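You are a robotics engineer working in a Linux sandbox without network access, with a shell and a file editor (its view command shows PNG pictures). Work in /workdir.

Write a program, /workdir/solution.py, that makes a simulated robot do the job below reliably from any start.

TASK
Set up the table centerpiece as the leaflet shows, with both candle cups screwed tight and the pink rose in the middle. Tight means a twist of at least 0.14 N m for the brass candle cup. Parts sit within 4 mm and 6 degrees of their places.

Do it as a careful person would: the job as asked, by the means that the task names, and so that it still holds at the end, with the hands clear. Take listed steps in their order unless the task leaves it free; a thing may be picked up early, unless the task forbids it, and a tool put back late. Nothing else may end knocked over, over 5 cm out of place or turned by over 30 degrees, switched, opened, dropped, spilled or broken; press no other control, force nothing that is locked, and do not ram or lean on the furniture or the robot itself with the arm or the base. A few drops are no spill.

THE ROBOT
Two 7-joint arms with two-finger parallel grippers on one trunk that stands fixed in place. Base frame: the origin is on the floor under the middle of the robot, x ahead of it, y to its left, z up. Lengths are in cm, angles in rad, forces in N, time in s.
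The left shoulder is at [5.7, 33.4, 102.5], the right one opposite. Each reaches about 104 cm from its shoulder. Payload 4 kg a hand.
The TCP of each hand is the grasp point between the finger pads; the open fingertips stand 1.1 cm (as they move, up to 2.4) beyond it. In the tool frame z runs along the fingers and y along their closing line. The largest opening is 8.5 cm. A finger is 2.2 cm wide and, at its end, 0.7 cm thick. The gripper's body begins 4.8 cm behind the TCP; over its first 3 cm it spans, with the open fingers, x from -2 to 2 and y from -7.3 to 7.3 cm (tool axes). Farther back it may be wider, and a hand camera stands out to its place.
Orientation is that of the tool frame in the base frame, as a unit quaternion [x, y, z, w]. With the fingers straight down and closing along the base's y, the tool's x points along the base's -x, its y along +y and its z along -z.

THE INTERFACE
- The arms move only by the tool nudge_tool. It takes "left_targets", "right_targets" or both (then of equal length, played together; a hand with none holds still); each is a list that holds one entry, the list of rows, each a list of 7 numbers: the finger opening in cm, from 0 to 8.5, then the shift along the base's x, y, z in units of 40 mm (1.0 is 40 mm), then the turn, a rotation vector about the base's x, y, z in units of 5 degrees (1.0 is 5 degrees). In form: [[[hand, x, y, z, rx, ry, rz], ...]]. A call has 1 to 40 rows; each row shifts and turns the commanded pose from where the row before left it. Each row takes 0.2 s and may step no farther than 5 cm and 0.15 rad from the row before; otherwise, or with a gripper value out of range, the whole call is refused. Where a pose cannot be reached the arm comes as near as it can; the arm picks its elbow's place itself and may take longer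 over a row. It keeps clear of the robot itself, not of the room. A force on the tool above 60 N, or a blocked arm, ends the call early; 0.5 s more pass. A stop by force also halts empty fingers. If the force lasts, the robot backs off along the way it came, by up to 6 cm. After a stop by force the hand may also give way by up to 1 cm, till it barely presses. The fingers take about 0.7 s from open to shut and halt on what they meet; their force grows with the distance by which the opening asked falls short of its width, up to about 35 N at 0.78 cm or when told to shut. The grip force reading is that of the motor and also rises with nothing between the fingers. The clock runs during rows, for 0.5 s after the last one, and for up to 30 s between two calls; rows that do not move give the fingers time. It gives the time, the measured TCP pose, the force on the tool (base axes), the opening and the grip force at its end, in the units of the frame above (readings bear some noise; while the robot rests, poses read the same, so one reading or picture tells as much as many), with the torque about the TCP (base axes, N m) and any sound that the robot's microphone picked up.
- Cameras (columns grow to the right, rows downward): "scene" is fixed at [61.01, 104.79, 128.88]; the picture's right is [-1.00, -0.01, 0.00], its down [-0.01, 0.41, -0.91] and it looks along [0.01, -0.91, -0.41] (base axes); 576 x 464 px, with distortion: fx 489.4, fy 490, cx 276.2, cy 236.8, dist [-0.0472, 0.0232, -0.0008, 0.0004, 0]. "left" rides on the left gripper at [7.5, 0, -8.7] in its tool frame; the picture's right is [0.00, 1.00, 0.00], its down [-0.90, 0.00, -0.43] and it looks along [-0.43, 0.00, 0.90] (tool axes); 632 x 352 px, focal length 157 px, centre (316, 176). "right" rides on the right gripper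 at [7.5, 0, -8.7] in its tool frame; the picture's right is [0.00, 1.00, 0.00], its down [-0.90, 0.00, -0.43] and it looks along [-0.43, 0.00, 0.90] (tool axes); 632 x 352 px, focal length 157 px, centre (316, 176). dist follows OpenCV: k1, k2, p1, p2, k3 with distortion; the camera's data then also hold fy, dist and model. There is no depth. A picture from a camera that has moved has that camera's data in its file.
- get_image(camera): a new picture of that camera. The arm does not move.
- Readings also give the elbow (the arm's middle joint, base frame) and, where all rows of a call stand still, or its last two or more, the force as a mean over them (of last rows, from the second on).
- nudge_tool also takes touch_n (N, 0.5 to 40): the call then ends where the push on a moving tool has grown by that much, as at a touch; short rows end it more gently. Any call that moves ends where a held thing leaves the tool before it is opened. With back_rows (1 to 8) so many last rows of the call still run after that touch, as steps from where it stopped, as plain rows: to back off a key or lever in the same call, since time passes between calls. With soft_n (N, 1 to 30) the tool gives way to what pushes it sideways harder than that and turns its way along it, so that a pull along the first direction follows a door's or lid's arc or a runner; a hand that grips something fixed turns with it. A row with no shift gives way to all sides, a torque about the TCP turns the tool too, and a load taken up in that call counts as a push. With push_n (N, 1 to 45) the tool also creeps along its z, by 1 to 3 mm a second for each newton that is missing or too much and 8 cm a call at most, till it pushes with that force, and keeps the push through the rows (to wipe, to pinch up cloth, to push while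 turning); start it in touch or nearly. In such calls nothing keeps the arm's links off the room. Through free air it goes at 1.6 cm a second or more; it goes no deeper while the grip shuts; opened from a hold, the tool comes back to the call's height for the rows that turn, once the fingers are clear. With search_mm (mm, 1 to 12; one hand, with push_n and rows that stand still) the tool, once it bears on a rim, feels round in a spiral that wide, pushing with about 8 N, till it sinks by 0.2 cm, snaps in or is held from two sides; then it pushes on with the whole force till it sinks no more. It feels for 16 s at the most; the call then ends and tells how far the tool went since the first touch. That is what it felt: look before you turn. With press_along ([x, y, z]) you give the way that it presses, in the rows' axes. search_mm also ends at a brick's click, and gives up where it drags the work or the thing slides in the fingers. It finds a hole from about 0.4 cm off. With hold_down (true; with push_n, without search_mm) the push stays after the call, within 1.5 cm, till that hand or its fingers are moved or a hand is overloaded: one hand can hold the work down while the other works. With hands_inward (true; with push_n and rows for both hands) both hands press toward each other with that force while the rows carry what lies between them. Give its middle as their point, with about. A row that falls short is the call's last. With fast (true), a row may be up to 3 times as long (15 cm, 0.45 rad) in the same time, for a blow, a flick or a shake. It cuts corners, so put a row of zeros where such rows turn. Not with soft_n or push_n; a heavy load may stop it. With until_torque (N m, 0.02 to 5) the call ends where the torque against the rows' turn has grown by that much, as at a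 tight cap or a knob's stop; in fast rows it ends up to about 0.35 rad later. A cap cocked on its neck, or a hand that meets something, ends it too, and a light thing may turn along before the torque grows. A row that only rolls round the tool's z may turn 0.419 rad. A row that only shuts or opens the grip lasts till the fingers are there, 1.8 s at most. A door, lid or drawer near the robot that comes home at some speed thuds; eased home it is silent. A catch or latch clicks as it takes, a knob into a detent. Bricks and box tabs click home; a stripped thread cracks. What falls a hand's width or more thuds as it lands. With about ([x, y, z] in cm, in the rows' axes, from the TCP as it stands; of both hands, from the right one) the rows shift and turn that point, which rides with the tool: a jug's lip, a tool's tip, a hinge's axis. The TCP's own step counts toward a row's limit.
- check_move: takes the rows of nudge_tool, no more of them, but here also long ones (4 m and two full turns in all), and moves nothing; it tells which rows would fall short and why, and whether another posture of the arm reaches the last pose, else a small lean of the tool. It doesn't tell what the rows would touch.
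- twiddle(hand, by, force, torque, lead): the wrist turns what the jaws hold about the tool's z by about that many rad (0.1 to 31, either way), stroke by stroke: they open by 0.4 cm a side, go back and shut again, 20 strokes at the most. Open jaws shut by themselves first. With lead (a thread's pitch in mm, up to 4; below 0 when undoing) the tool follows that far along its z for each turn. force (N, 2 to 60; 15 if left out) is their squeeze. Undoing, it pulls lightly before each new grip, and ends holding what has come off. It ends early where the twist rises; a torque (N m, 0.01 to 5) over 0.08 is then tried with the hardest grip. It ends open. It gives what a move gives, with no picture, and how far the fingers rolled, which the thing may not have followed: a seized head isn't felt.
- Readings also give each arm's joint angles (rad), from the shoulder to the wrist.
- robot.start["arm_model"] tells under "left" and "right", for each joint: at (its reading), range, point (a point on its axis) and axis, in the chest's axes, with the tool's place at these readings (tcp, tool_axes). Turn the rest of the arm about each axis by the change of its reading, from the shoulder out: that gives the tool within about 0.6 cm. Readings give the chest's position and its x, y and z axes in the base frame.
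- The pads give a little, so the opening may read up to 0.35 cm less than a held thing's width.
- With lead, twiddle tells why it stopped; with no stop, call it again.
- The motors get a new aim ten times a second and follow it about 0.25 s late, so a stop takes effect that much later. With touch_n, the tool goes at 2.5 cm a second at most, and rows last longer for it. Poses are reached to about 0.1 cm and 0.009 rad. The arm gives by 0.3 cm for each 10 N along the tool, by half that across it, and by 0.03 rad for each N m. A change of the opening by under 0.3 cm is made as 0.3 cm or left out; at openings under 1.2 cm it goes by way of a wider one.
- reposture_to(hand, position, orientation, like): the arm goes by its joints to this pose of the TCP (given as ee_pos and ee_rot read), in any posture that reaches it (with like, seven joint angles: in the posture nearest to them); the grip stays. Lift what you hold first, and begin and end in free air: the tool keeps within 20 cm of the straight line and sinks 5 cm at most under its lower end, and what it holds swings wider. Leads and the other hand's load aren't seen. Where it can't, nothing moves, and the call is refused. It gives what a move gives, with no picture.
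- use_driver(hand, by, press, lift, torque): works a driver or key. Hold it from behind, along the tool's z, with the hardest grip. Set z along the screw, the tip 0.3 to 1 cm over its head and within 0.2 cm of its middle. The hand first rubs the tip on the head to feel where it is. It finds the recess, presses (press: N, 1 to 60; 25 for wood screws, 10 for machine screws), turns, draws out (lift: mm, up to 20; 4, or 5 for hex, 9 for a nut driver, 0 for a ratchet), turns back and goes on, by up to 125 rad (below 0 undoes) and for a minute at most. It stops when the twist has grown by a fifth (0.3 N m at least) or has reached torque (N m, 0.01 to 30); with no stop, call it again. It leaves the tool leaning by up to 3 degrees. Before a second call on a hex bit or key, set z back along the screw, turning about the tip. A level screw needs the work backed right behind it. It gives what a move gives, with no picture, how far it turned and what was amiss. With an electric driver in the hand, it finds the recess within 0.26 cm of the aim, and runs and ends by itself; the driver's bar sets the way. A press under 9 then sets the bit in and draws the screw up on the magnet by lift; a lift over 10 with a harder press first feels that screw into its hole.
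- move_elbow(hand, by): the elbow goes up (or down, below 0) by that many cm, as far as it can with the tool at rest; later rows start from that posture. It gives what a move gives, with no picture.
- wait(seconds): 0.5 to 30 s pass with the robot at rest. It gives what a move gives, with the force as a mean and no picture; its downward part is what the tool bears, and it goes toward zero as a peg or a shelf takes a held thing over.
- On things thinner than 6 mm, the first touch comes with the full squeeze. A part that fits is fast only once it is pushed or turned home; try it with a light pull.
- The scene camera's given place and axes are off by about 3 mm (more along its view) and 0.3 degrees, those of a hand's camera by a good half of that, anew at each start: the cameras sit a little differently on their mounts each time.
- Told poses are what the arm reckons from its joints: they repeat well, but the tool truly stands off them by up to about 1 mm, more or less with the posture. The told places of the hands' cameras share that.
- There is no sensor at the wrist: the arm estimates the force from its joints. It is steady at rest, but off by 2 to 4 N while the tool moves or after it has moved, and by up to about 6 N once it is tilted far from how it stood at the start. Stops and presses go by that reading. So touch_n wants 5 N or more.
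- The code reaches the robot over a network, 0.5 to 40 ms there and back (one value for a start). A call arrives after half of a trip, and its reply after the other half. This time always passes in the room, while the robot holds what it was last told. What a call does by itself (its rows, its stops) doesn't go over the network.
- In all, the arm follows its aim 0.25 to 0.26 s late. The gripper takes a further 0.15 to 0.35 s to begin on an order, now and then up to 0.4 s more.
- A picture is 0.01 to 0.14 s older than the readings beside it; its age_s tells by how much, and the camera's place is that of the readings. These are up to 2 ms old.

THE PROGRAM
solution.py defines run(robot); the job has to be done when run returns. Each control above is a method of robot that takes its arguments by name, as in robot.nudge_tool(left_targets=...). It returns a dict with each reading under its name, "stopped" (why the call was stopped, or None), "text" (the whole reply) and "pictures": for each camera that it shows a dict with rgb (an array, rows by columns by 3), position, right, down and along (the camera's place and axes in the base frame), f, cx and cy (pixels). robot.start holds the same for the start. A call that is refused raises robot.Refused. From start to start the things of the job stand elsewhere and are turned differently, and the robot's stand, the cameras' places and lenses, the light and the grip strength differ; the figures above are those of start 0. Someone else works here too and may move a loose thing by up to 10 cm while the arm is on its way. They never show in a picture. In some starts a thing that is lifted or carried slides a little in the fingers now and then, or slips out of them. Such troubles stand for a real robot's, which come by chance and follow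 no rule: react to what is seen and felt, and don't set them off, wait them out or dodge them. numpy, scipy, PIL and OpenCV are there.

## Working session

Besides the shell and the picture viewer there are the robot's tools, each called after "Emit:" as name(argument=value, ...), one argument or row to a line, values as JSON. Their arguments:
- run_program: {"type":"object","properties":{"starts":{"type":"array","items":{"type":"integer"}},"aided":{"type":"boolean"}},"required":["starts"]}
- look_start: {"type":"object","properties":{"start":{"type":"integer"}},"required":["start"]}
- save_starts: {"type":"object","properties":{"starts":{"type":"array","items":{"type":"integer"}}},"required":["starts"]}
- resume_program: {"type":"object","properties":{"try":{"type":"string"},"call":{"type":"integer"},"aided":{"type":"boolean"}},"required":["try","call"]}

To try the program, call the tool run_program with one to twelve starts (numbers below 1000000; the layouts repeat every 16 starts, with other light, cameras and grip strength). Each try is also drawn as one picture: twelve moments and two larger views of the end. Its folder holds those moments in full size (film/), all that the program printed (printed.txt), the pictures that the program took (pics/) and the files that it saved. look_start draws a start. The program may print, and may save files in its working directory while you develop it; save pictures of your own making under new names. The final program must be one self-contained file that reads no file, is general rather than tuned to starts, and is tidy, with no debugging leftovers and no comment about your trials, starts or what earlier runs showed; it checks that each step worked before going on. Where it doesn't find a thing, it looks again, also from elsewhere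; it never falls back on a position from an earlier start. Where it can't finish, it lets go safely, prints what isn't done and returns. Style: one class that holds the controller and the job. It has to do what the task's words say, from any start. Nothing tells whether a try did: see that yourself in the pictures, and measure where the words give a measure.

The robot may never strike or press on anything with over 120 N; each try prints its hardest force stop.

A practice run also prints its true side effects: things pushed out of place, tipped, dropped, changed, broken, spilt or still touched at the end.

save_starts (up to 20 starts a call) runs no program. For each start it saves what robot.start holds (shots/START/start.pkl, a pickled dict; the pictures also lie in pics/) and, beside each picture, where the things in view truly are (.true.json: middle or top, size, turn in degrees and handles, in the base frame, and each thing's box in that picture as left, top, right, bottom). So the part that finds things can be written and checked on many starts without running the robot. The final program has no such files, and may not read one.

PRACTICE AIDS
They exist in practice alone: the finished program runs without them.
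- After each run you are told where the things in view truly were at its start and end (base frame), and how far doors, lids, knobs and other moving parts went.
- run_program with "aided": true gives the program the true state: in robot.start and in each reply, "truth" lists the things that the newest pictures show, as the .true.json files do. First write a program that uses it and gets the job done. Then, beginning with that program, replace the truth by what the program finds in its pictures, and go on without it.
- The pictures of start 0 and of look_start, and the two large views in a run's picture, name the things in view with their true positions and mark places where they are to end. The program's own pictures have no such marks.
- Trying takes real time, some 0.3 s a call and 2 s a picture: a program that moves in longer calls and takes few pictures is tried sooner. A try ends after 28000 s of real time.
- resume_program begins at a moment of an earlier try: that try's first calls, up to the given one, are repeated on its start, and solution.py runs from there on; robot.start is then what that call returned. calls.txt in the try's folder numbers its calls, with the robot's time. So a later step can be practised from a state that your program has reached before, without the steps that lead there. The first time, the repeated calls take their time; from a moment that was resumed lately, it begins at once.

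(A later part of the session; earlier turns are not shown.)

Emit:
run_program(
  starts=[342,343,344,345,346,347,348,349,350,351,352,353],
)

```text
start 342: the program ran to its end; ended at 1340 s after 798 calls; force stops 0; side effects: none; picture: runs/081_start342/film.png
truly, at the start (base frame, cm): centerpiece base middle [68.4, 9.8, 76.2], turned -136.0 degrees; glass tube vase middle [91.4, 11.4, 78.4], turned 20.0 degrees; white silk rose middle [36.1, 3.0, 75.1], turned 78.0 degrees; glass tube vase middle [70.4, 32.3, 78.4], turned -152.0 degrees; pink silk rose middle [67.6, -25.4, 75.2], turned 45.0 degrees; glass tube vase middle [60.2, 29.2, 78.4], turned -133.0 degrees; white silk rose middle [68.2, -3.7, 75.2], turned -39.0 degrees; red taper candle middle [91.4, 21.4, 82.7], turned -142.0 degrees; red taper candle middle [56.7, -18.8, 82.7], turned -134.0 degrees; brass candle cup middle [50.9, 12.9, 75.8], turned 121.0 degrees; brass candle cup middle [48.0, 4.5, 75.8], turned 14.0 degrees; rose holder middle [49.1, -11.5, 75.8], turned -134.0 degrees
truly, at the end (base frame, cm): centerpiece base middle [68.4, 9.8, 76.2], turned -136.0 degrees; glass tube vase middle [73.4, 14.7, 79.6], turned 21.0 degrees; white silk rose middle [73.9, 14.8, 84.6], turned 83.0 degrees; glass tube vase middle [68.4, 9.8, 79.6], turned -96.0 degrees; pink silk rose middle [68.9, 9.5, 84.6], turned 39.0 degrees; glass tube vase middle [63.3, 4.9, 79.6], turned -176.0 degrees; white silk rose middle [63.1, 4.4, 84.6], turned 86.0 degrees; red taper candle middle [57.3, -1.0, 86.6], turned -158.0 degrees; red taper candle middle [79.4, 20.6, 86.6], turned -90.0 degrees; brass candle cup middle [79.5, 20.7, 79.5], turned 177.0 degrees; brass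 candle cup middle [57.3, -1.0, 79.5], turned 24.0 degrees; rose holder middle [49.1, -11.5, 75.8], turned -134.0 degrees
Setback: the tube slipped out of the fingers.
Setback: the tube slipped out of the fingers.
The centerpiece is set up.

start 343: the program ran to its end; ended at 802 s after 445 calls; force stops 0; side effects: none; picture: runs/081_start343/film.png
truly, at the start (base frame, cm): centerpiece base middle [56.5, 23.8, 76.2], turned -119.0 degrees; glass tube vase middle [74.5, 19.1, 78.4], turned 128.0 degrees; white silk rose middle [28.7, 11.9, 83.4], turned -127.0 degrees; glass tube vase middle [77.9, 23.2, 78.4], turned 95.0 degrees; pink silk rose middle [65.3, 9.6, 75.2], turned -63.0 degrees; glass tube vase middle [91.6, 27.4, 78.4], turned 14.0 degrees; white silk rose middle [54.9, -9.3, 75.2], turned 23.0 degrees; red taper candle middle [84.9, 34.1, 82.7], turned -162.0 degrees; red taper candle middle [45.5, -0.8, 82.7], turned -127.0 degrees; brass candle cup middle [46.8, 33.7, 75.8], turned -51.0 degrees; brass candle cup middle [36.0, 25.8, 75.8], turned 49.0 degrees; rose holder middle [37.1, 5.6, 75.8], turned -127.0 degrees
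truly, at the end (base frame, cm): centerpiece base middle [56.4, 23.9, 76.2], turned -119.0 degrees; glass tube vase middle [53.0, 17.7, 79.6], turned 118.0 degrees; white silk rose middle [59.5, 29.5, 84.6], turned 139.0 degrees; glass tube vase middle [59.9, 29.9, 79.6], turned 72.0 degrees; pink silk rose middle [65.3, 9.6, 75.2], turned -63.0 degrees; glass tube vase middle [56.4, 23.9, 79.6], turned -45.0 degrees; white silk rose middle [54.9, -9.3, 75.2], turned 23.0 degrees; red taper candle middle [48.8, 10.4, 86.6], turned 104.0 degrees; red taper candle middle [64.0, 37.4, 86.6], turned -67.0 degrees; brass candle cup middle [48.8, 10.4, 79.5], turned -8.0 degrees; brass candle cup middle [64.0, 37.4, 79.5], turned 88.0 degrees; rose holder middle [37.1, 5.6, 75.8], turned -127.0 degrees; centerpiece leaflet middle [80.5, 2.9, 87.3], turned -135.0 degrees; vase holder middle [81.6, 44.1, 75.8], turned -162.0 degrees
Setback: the fingers did not close on the cup.
Setback: the right arm has no clear way.
Setback: the right arm has no clear way.
Setback: the right arm has no clear way.
Setback: the right arm has no clear way.
Setback: the right arm has no clear way.
Setback: the right arm has no clear way.
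Setback: the right arm has no clear way.
Setback: the right arm has no clear way.
Setback: the right arm has no clear way.
Setback: the right arm has no clear way.
Setback: the right arm has no clear way.
Setback: the right arm has no clear way.
Not done, counted from the middle of the base: the rose at +0.0 cm, the rose at +7.0 cm.

start 344: the program ran to its end; ended at 1074 s after 662 calls; force stops 0; side effects: none; picture: runs/081_start344/film.png
truly, at the start (base frame, cm): centerpiece base middle [63.0, 3.1, 76.2], turned -136.0 degrees; glass tube vase middle [82.2, 2.5, 78.4], turned -30.0 degrees; white silk rose middle [37.6, -6.5, 83.4], turned -142.0 degrees; glass tube vase middle [79.6, 7.9, 78.4], turned -167.0 degrees; pink silk rose middle [62.3, -14.4, 75.2], turned -51.0 degrees; glass tube vase middle [70.1, 21.1, 78.4], turned 161.0 degrees; white silk rose middle [41.9, -12.0, 83.4], turned -62.0 degrees; red taper candle middle [97.8, 17.6, 82.7], turned -123.0 degrees; red taper candle middle [50.7, -23.0, 82.7], turned -142.0 degrees; brass candle cup middle [43.1, 6.8, 75.8], turned 39.0 degrees; brass candle cup middle [62.4, 16.5, 75.8], turned -134.0 degrees; rose holder middle [44.2, -14.8, 75.8], turned -142.0 degrees; centerpiece leaflet middle [81.4, -18.9, 87.3], turned -136.0 degrees
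truly, at the end (base frame, cm): centerpiece base middle [63.0, 2.9, 76.2], turned -136.0 degrees; glass tube vase middle [68.0, 7.8, 79.6], turned -9.0 degrees; white silk rose middle [68.4, 7.4, 84.6], turned -81.0 degrees; glass tube vase middle [62.9, 2.9, 79.6], turned -171.0 degrees; pink silk rose middle [63.5, 3.0, 84.6], turned 84.0 degrees; glass tube vase middle [57.9, -1.9, 79.6], turned 145.0 degrees; white silk rose middle [58.2, -2.3, 84.6], turned -19.0 degrees; red taper candle middle [51.8, -7.8, 86.6], turned 173.0 degrees; red taper candle middle [74.1, 13.7, 86.6], turned -62.0 degrees; brass candle cup middle [51.8, -7.8, 79.5], turned 46.0 degrees; brass candle cup middle [74.2, 13.7, 79.5], turned -90.0 degrees; rose holder middle [44.2, -14.8, 75.8], turned -142.0 degrees
The centerpiece is set up.

start 345: the program ran to its end; ended at 1064 s after 625 calls; force stops 0; side effects: none; picture: runs/081_start345/film.png
truly, at the start (base frame, cm): centerpiece base middle [71.4, 12.0, 76.2], turned -135.0 degrees; glass tube vase middle [65.3, 35.3, 78.4], turned 118.0 degrees; white silk rose middle [42.0, 0.0, 83.4], turned -132.0 degrees; glass tube vase middle [59.7, 23.5, 78.4], turned 79.0 degrees; pink silk rose middle [70.2, -3.1, 75.2], turned -21.0 degrees; glass tube vase middle [69.7, 37.0, 78.4], turned -55.0 degrees; white silk rose middle [63.1, -5.7, 77.1], turned 22.0 degrees; red taper candle middle [107.5, 20.2, 82.7], turned -125.0 degrees; red taper candle middle [57.7, -14.1, 82.7], turned -132.0 degrees; brass candle cup middle [71.0, 25.1, 75.8], turned 69.0 degrees; brass candle cup middle [52.3, 10.7, 75.8], turned 49.0 degrees; rose holder middle [49.9, -7.1, 75.8], turned -132.0 degrees
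truly, at the end (base frame, cm): centerpiece base middle [71.4, 12.1, 76.2], turned -135.0 degrees; glass tube vase middle [71.4, 12.1, 79.6], turned 102.0 degrees; white silk rose middle [76.9, 16.9, 84.6], turned -13.0 degrees; glass tube vase middle [66.4, 7.2, 79.6], turned 64.0 degrees; pink silk rose middle [71.9, 12.3, 84.6], turned 101.0 degrees; glass tube vase middle [76.4, 17.0, 79.6], turned -82.0 degrees; white silk rose middle [66.9, 7.1, 84.6], turned -108.0 degrees; red taper candle middle [82.4, 23.0, 86.6], turned -128.0 degrees; red taper candle middle [60.4, 1.2, 86.6], turned -123.0 degrees; brass candle cup middle [60.4, 1.2, 79.5], turned 61.0 degrees; brass candle cup middle [82.4, 23.0, 79.5], turned 138.0 degrees; rose holder middle [49.9, -7.1, 75.8], turned -132.0 degrees
The centerpiece is set up.

start 346: the program ran to its end; ended at 1945 s after 1261 calls; force stops 0; side effects: none; picture: runs/081_start346/film.png
truly, at the start (base frame, cm): centerpiece base middle [64.3, 12.0, 76.2], turned -135.0 degrees; glass tube vase middle [74.3, 49.4, 78.4], turned 178.0 degrees; white silk rose middle [29.5, 1.0, 74.8], turned 137.0 degrees; glass tube vase middle [83.7, 12.4, 78.4], turned -154.0 degrees; pink silk rose middle [60.9, -8.5, 75.2], turned -5.0 degrees; glass tube vase middle [96.9, 31.0, 78.4], turned 165.0 degrees; white silk rose middle [47.6, -1.2, 82.8], turned 103.0 degrees; red taper candle middle [90.5, 24.7, 82.7], turned -135.0 degrees; red taper candle middle [51.6, -14.1, 82.7], turned -135.0 degrees; brass candle cup middle [64.4, 39.5, 75.8], turned 135.0 degrees; brass candle cup middle [40.1, 12.9, 75.8], turned -159.0 degrees; rose holder middle [44.2, -6.7, 75.8], turned -135.0 degrees
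truly, at the end (base frame, cm): centerpiece base middle [64.5, 12.1, 76.2], turned -135.0 degrees; glass tube vase middle [64.5, 12.1, 79.6], turned 152.0 degrees; white silk rose middle [69.9, 17.2, 84.6], turned 97.0 degrees; glass tube vase middle [59.6, 7.2, 79.6], turned -171.0 degrees; pink silk rose middle [55.3, -17.4, 75.2], turned -176.0 degrees; glass tube vase middle [69.4, 17.1, 79.6], turned 173.0 degrees; white silk rose middle [59.8, 6.7, 84.6], turned 111.0 degrees; red taper candle middle [53.5, 1.1, 86.6], turned 174.0 degrees; red taper candle middle [75.4, 23.1, 86.6], turned -90.0 degrees; brass candle cup middle [53.6, 1.1, 79.5], turned 49.0 degrees; brass candle cup middle [75.4, 23.1, 79.5], turned 102.0 degrees; rose holder middle [44.2, -6.7, 75.8], turned -135.0 degrees
Setback: the tube does not go into its place.
Setback: no rose can be brought to its place.
Setback: no rose can be brought to its place.
Setback: no rose can be brought to its place.
Setback: no rose can be brought to its place.
Setback: no rose can be brought to its place.
Setback: no rose can be brought to its place.
Setback: no rose can be brought to its place.
Setback: no rose can be brought to its place.
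Setback: no rose can be brought to its place.
Setback: no rose can be brought to its place.
Setback: no rose can be brought to its place.
Setback: no rose can be brought to its place.
Not done, counted from the middle of the base: the rose at +0.0 cm.

start 347: the program ran to its end; ended at 1252 s after 750 calls; force stops 0; side effects: none; picture: runs/081_start347/film.png
truly, at the start (base frame, cm): centerpiece base middle [65.6, 7.4, 76.2], turned -135.0 degrees; glass tube vase middle [72.4, 29.8, 78.4], turned -71.0 degrees; white silk rose middle [28.7, 8.5, 75.2], turned 133.0 degrees; glass tube vase middle [60.2, 32.9, 78.4], turned -22.0 degrees; pink silk rose middle [70.2, -1.3, 75.2], turned -54.0 degrees; glass tube vase middle [53.4, 29.3, 78.4], turned 117.0 degrees; white silk rose middle [42.8, -4.8, 83.4], turned -54.0 degrees; red taper candle middle [90.2, 21.9, 82.7], turned -135.0 degrees; red taper candle middle [52.7, -14.6, 82.7], turned -135.0 degrees; brass candle cup middle [94.2, 37.9, 75.8], turned -66.0 degrees; brass candle cup middle [46.9, 10.0, 75.8], turned 62.0 degrees; rose holder middle [45.2, -7.2, 75.8], turned -135.0 degrees
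truly, at the end (base frame, cm): centerpiece base middle [65.6, 7.5, 76.2], turned -135.0 degrees; glass tube vase middle [65.6, 7.5, 79.6], turned -98.0 degrees; white silk rose middle [61.1, 2.3, 84.6], turned 56.0 degrees; glass tube vase middle [60.6, 2.5, 79.6], turned -49.0 degrees; pink silk rose middle [65.8, 7.0, 84.6], turned 94.0 degrees; glass tube vase middle [70.6, 12.4, 79.6], turned 102.0 degrees; white silk rose middle [71.0, 12.0, 84.6], turned -8.0 degrees; red taper candle middle [54.6, -3.4, 86.6], turned -177.0 degrees; red taper candle middle [76.6, 18.3, 86.6], turned -42.0 degrees; brass candle cup middle [76.6, 18.4, 79.5], turned -38.0 degrees; brass candle cup middle [54.6, -3.4, 79.5], turned 60.0 degrees; rose holder middle [45.2, -7.2, 75.8], turned -135.0 degrees
The centerpiece is set up.

start 348: the program ran to its end; ended at 1070 s after 655 calls; force stops 0; side effects: none; picture: runs/081_start348/film.png
truly, at the start (base frame, cm): centerpiece base middle [64.3, 4.9, 76.2], turned -135.0 degrees; glass tube vase middle [86.1, 7.6, 78.4], turned -30.0 degrees; white silk rose middle [36.6, -6.3, 83.4], turned -135.0 degrees; glass tube vase middle [62.6, 22.8, 78.4], turned -35.0 degrees; pink silk rose middle [45.8, -26.5, 74.6], turned 78.0 degrees; glass tube vase middle [70.2, -1.2, 78.4], turned -152.0 degrees; white silk rose middle [41.6, -11.3, 83.4], turned -55.0 degrees; red taper candle middle [90.5, 17.7, 82.7], turned -135.0 degrees; red taper candle middle [51.6, -21.2, 82.7], turned -135.0 degrees; brass candle cup middle [47.4, 17.2, 75.8], turned -98.0 degrees; brass candle cup middle [43.6, 7.7, 75.8], turned 33.0 degrees; rose holder middle [44.2, -13.8, 75.8], turned -135.0 degrees
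truly, at the end (base frame, cm): centerpiece base middle [64.3, 5.0, 76.2], turned -135.0 degrees; glass tube vase middle [69.3, 9.9, 79.6], turned -34.0 degrees; white silk rose middle [59.9, 0.2, 84.6], turned -73.0 degrees; glass tube vase middle [64.4, 4.9, 79.6], turned -50.0 degrees; pink silk rose middle [64.9, 5.1, 84.6], turned 92.0 degrees; glass tube vase middle [59.4, 0.1, 79.6], turned -144.0 degrees; white silk rose middle [69.6, 9.5, 84.6], turned 19.0 degrees; red taper candle middle [53.4, -5.9, 86.6], turned -174.0 degrees; red taper candle middle [75.3, 16.0, 86.6], turned -65.0 degrees; brass candle cup middle [53.4, -6.0, 79.5], turned -88.0 degrees; brass candle cup middle [75.3, 15.9, 79.5], turned 54.0 degrees; rose holder middle [44.2, -13.8, 75.8], turned -135.0 degrees
The centerpiece is set up.

start 349: the program ran to its end; ended at 916 s after 548 calls; force stops 0; side effects: none; picture: runs/081_start349/film.png
truly, at the start (base frame, cm): centerpiece base middle [66.2, 10.1, 76.2], turned -132.0 degrees; glass tube vase middle [97.4, 23.2, 78.4], turned 130.0 degrees; white silk rose middle [32.4, 1.8, 75.1], turned 149.0 degrees; glass tube vase middle [73.9, 32.2, 78.4], turned -10.0 degrees; pink silk rose middle [52.6, -21.7, 74.9], turned 102.0 degrees; glass tube vase middle [74.5, 1.7, 78.4], turned -136.0 degrees; white silk rose middle [43.5, -3.8, 83.4], turned -55.0 degrees; red taper candle middle [91.5, 31.6, 82.7], turned -127.0 degrees; red taper candle middle [53.6, -13.6, 82.7], turned -134.0 degrees; brass candle cup middle [58.9, 22.0, 75.8], turned 3.0 degrees; brass candle cup middle [45.4, 15.7, 75.8], turned -70.0 degrees; rose holder middle [46.1, -6.3, 75.8], turned -134.0 degrees
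truly, at the end (base frame, cm): centerpiece base middle [66.2, 10.0, 76.2], turned -132.0 degrees; glass tube vase middle [70.9, 15.2, 79.6], turned 118.0 degrees; white silk rose middle [71.4, 15.3, 84.6], turned 69.0 degrees; glass tube vase middle [61.4, 4.9, 79.6], turned -33.0 degrees; pink silk rose middle [66.4, 10.4, 84.6], turned 153.0 degrees; glass tube vase middle [66.2, 10.0, 79.6], turned -136.0 degrees; white silk rose middle [61.9, 4.8, 84.6], turned -174.0 degrees; red taper candle middle [55.8, -1.4, 86.6], turned 172.0 degrees; red taper candle middle [76.7, 21.4, 86.6], turned -63.0 degrees; brass candle cup middle [76.7, 21.5, 79.5], turned 63.0 degrees; brass candle cup middle [55.8, -1.4, 79.5], turned -69.0 degrees; rose holder middle [46.1, -6.4, 75.8], turned -134.0 degrees
The centerpiece is set up.

start 350: the program ran to its end; ended at 929 s after 561 calls; force stops 0; side effects: none; picture: runs/081_start350/film.png
truly, at the start (base frame, cm): centerpiece base middle [67.9, 8.5, 76.2], turned -135.0 degrees; glass tube vase middle [68.7, 31.3, 78.4], turned 37.0 degrees; white silk rose middle [39.0, 6.1, 75.2], turned -80.0 degrees; glass tube vase middle [86.6, 23.4, 78.4], turned 87.0 degrees; pink silk rose middle [60.8, -9.9, 75.2], turned 64.0 degrees; glass tube vase middle [85.9, 7.4, 78.4], turned -155.0 degrees; white silk rose middle [46.2, -9.4, 83.4], turned -60.0 degrees; red taper candle middle [97.2, 17.6, 82.7], turned -143.0 degrees; red taper candle middle [55.3, -20.1, 82.7], turned -140.0 degrees; brass candle cup middle [72.9, 41.8, 75.8], turned -137.0 degrees; brass candle cup middle [55.0, 17.7, 75.8], turned 25.0 degrees; rose holder middle [48.5, -12.1, 75.8], turned -140.0 degrees
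truly, at the end (base frame, cm): centerpiece base middle [67.8, 8.5, 76.2], turned -135.0 degrees; glass tube vase middle [62.9, 3.6, 79.6], turned 10.0 degrees; white silk rose middle [63.2, 3.2, 84.6], turned 43.0 degrees; glass tube vase middle [67.8, 8.5, 79.6], turned 73.0 degrees; pink silk rose middle [68.2, 8.1, 84.6], turned 23.0 degrees; glass tube vase middle [72.8, 13.5, 79.6], turned -158.0 degrees; white silk rose middle [73.2, 13.3, 84.6], turned -3.0 degrees; red taper candle middle [56.9, -2.4, 86.6], turned 178.0 degrees; red taper candle middle [78.8, 19.6, 86.6], turned -59.0 degrees; brass candle cup middle [56.9, -2.4, 79.5], turned 161.0 degrees; brass candle cup middle [78.8, 19.5, 79.5], turned 71.0 degrees; rose holder middle [48.6, -12.1, 75.8], turned -140.0 degrees
The centerpiece is set up.

start 351: the program ran to its end; ended at 937 s after 570 calls; force stops 0; side effects: none; picture: runs/081_start351/film.png
truly, at the start (base frame, cm): centerpiece base middle [67.9, 8.5, 76.2], turned -135.0 degrees; glass tube vase middle [84.1, 43.0, 78.4], turned 122.0 degrees; white silk rose middle [32.6, -8.4, 74.0], turned -177.0 degrees; glass tube vase middle [79.8, 10.3, 78.4], turned -11.0 degrees; pink silk rose middle [50.1, -12.8, 83.4], turned -95.0 degrees; glass tube vase middle [59.8, 22.5, 78.4], turned -153.0 degrees; white silk rose middle [45.1, -7.8, 83.4], turned -55.0 degrees; red taper candle middle [94.0, 21.2, 82.7], turned -135.0 degrees; red taper candle middle [55.2, -17.7, 82.7], turned -135.0 degrees; brass candle cup middle [63.7, 16.1, 75.8], turned 129.0 degrees; brass candle cup middle [40.0, 9.0, 75.8], turned -85.0 degrees; rose holder middle [47.7, -10.3, 75.8], turned -135.0 degrees
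truly, at the end (base frame, cm): centerpiece base middle [67.9, 8.5, 76.2], turned -135.0 degrees; glass tube vase middle [67.9, 8.5, 79.6], turned 81.0 degrees; white silk rose middle [73.3, 13.5, 84.6], turned 118.0 degrees; glass tube vase middle [72.8, 13.5, 79.6], turned -15.0 degrees; pink silk rose middle [68.1, 8.0, 84.6], turned -73.0 degrees; glass tube vase middle [63.0, 3.5, 79.6], turned -168.0 degrees; white silk rose middle [63.3, 3.0, 84.6], turned -22.0 degrees; red taper candle middle [56.9, -2.5, 86.6], turned -126.0 degrees; red taper candle middle [78.9, 19.4, 86.6], turned -162.0 degrees; brass candle cup middle [78.9, 19.4, 79.5], turned -174.0 degrees; brass candle cup middle [57.0, -2.5, 79.5], turned -54.0 degrees; rose holder middle [47.7, -10.2, 75.8], turned -135.0 degrees
The centerpiece is set up.

start 352: the program ran to its end; ended at 1021 s after 621 calls; force stops 0; side effects: none; picture: runs/081_start352/film.png
truly, at the start (base frame, cm): centerpiece base middle [69.8, 19.5, 76.2], turned -136.0 degrees; glass tube vase middle [78.2, 41.9, 78.4], turned -158.0 degrees; white silk rose middle [39.0, 12.1, 75.2], turned 118.0 degrees; glass tube vase middle [88.4, 17.8, 78.4], turned -162.0 degrees; pink silk rose middle [66.5, -6.1, 75.2], turned -159.0 degrees; glass tube vase middle [91.6, 48.4, 78.4], turned 101.0 degrees; white silk rose middle [48.7, 1.1, 83.4], turned -57.0 degrees; red taper candle middle [97.6, 31.8, 82.7], turned -135.0 degrees; red taper candle middle [58.4, -9.1, 82.7], turned -137.0 degrees; brass candle cup middle [66.5, 33.9, 75.8], turned 83.0 degrees; brass candle cup middle [57.6, 21.6, 75.8], turned -134.0 degrees; rose holder middle [51.2, -1.5, 75.8], turned -137.0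 degrees
truly, at the end (base frame, cm): centerpiece base middle [69.8, 19.6, 76.2], turned -137.0 degrees; glass tube vase middle [64.7, 14.7, 79.6], turned 171.0 degrees; white silk rose middle [65.2, 14.5, 84.6], turned 71.0 degrees; glass tube vase middle [69.8, 19.5, 79.6], turned -166.0 degrees; pink silk rose middle [70.1, 19.1, 84.6], turned 22.0 degrees; glass tube vase middle [74.9, 24.3, 79.6], turned 61.0 degrees; white silk rose middle [75.3, 24.5, 84.6], turned -122.0 degrees; red taper candle middle [58.4, 8.9, 86.6], turned 173.0 degrees; red taper candle middle [81.1, 30.1, 86.6], turned -46.0 degrees; brass candle cup middle [81.1, 30.2, 79.5], turned 137.0 degrees; brass candle cup middle [58.5, 8.9, 79.5], turned -163.0 degrees; rose holder middle [51.2, -1.5, 75.8], turned -137.0 degrees
The centerpiece is set up.

start 353: the program ran to its end; ended at 1158 s after 700 calls; force stops 0; side effects: none; picture: runs/081_start353/film.png
truly, at the start (base frame, cm): centerpiece base middle [67.3, 8.5, 76.2], turned -135.0 degrees; glass tube vase middle [67.2, 31.7, 78.4], turned -79.0 degrees; white silk rose middle [39.7, 6.3, 75.2], turned -66.0 degrees; glass tube vase middle [101.8, 25.2, 78.4], turned 49.0 degrees; pink silk rose middle [69.6, -6.2, 75.8], turned -21.0 degrees; glass tube vase middle [79.7, 6.9, 78.4], turned 57.0 degrees; white silk rose middle [48.1, -11.8, 83.4], turned -60.0 degrees; red taper candle middle [96.7, 18.2, 82.7], turned -137.0 degrees; red taper candle middle [57.1, -22.6, 82.7], turned -140.0 degrees; brass candle cup middle [72.5, -5.7, 75.8], turned 46.0 degrees; brass candle cup middle [60.6, 15.6, 75.8], turned -152.0 degrees; rose holder middle [50.4, -14.5, 75.8], turned -140.0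 degrees
truly, at the end (base frame, cm): centerpiece base middle [67.3, 8.6, 76.2], turned -136.0 degrees; glass tube vase middle [62.3, 3.7, 79.6], turned -106.0 degrees; white silk rose middle [62.5, 3.2, 84.6], turned 43.0 degrees; glass tube vase middle [72.3, 13.4, 79.6], turned 22.0 degrees; pink silk rose middle [67.3, 8.0, 84.6], turned 72.0 degrees; glass tube vase middle [67.3, 8.6, 79.6], turned 66.0 degrees; white silk rose middle [72.6, 13.0, 84.6], turned -17.0 degrees; red taper candle middle [56.1, -2.3, 86.6], turned -129.0 degrees; red taper candle middle [78.4, 19.4, 86.6], turned -60.0 degrees; brass candle cup middle [78.4, 19.4, 79.5], turned 115.0 degrees; brass candle cup middle [56.2, -2.2, 79.5], turned 172.0 degrees; rose holder middle [50.4, -14.5, 75.8], turned -140.0 degrees
Setback: the rose is no longer where it was.
The centerpiece is set up.
```

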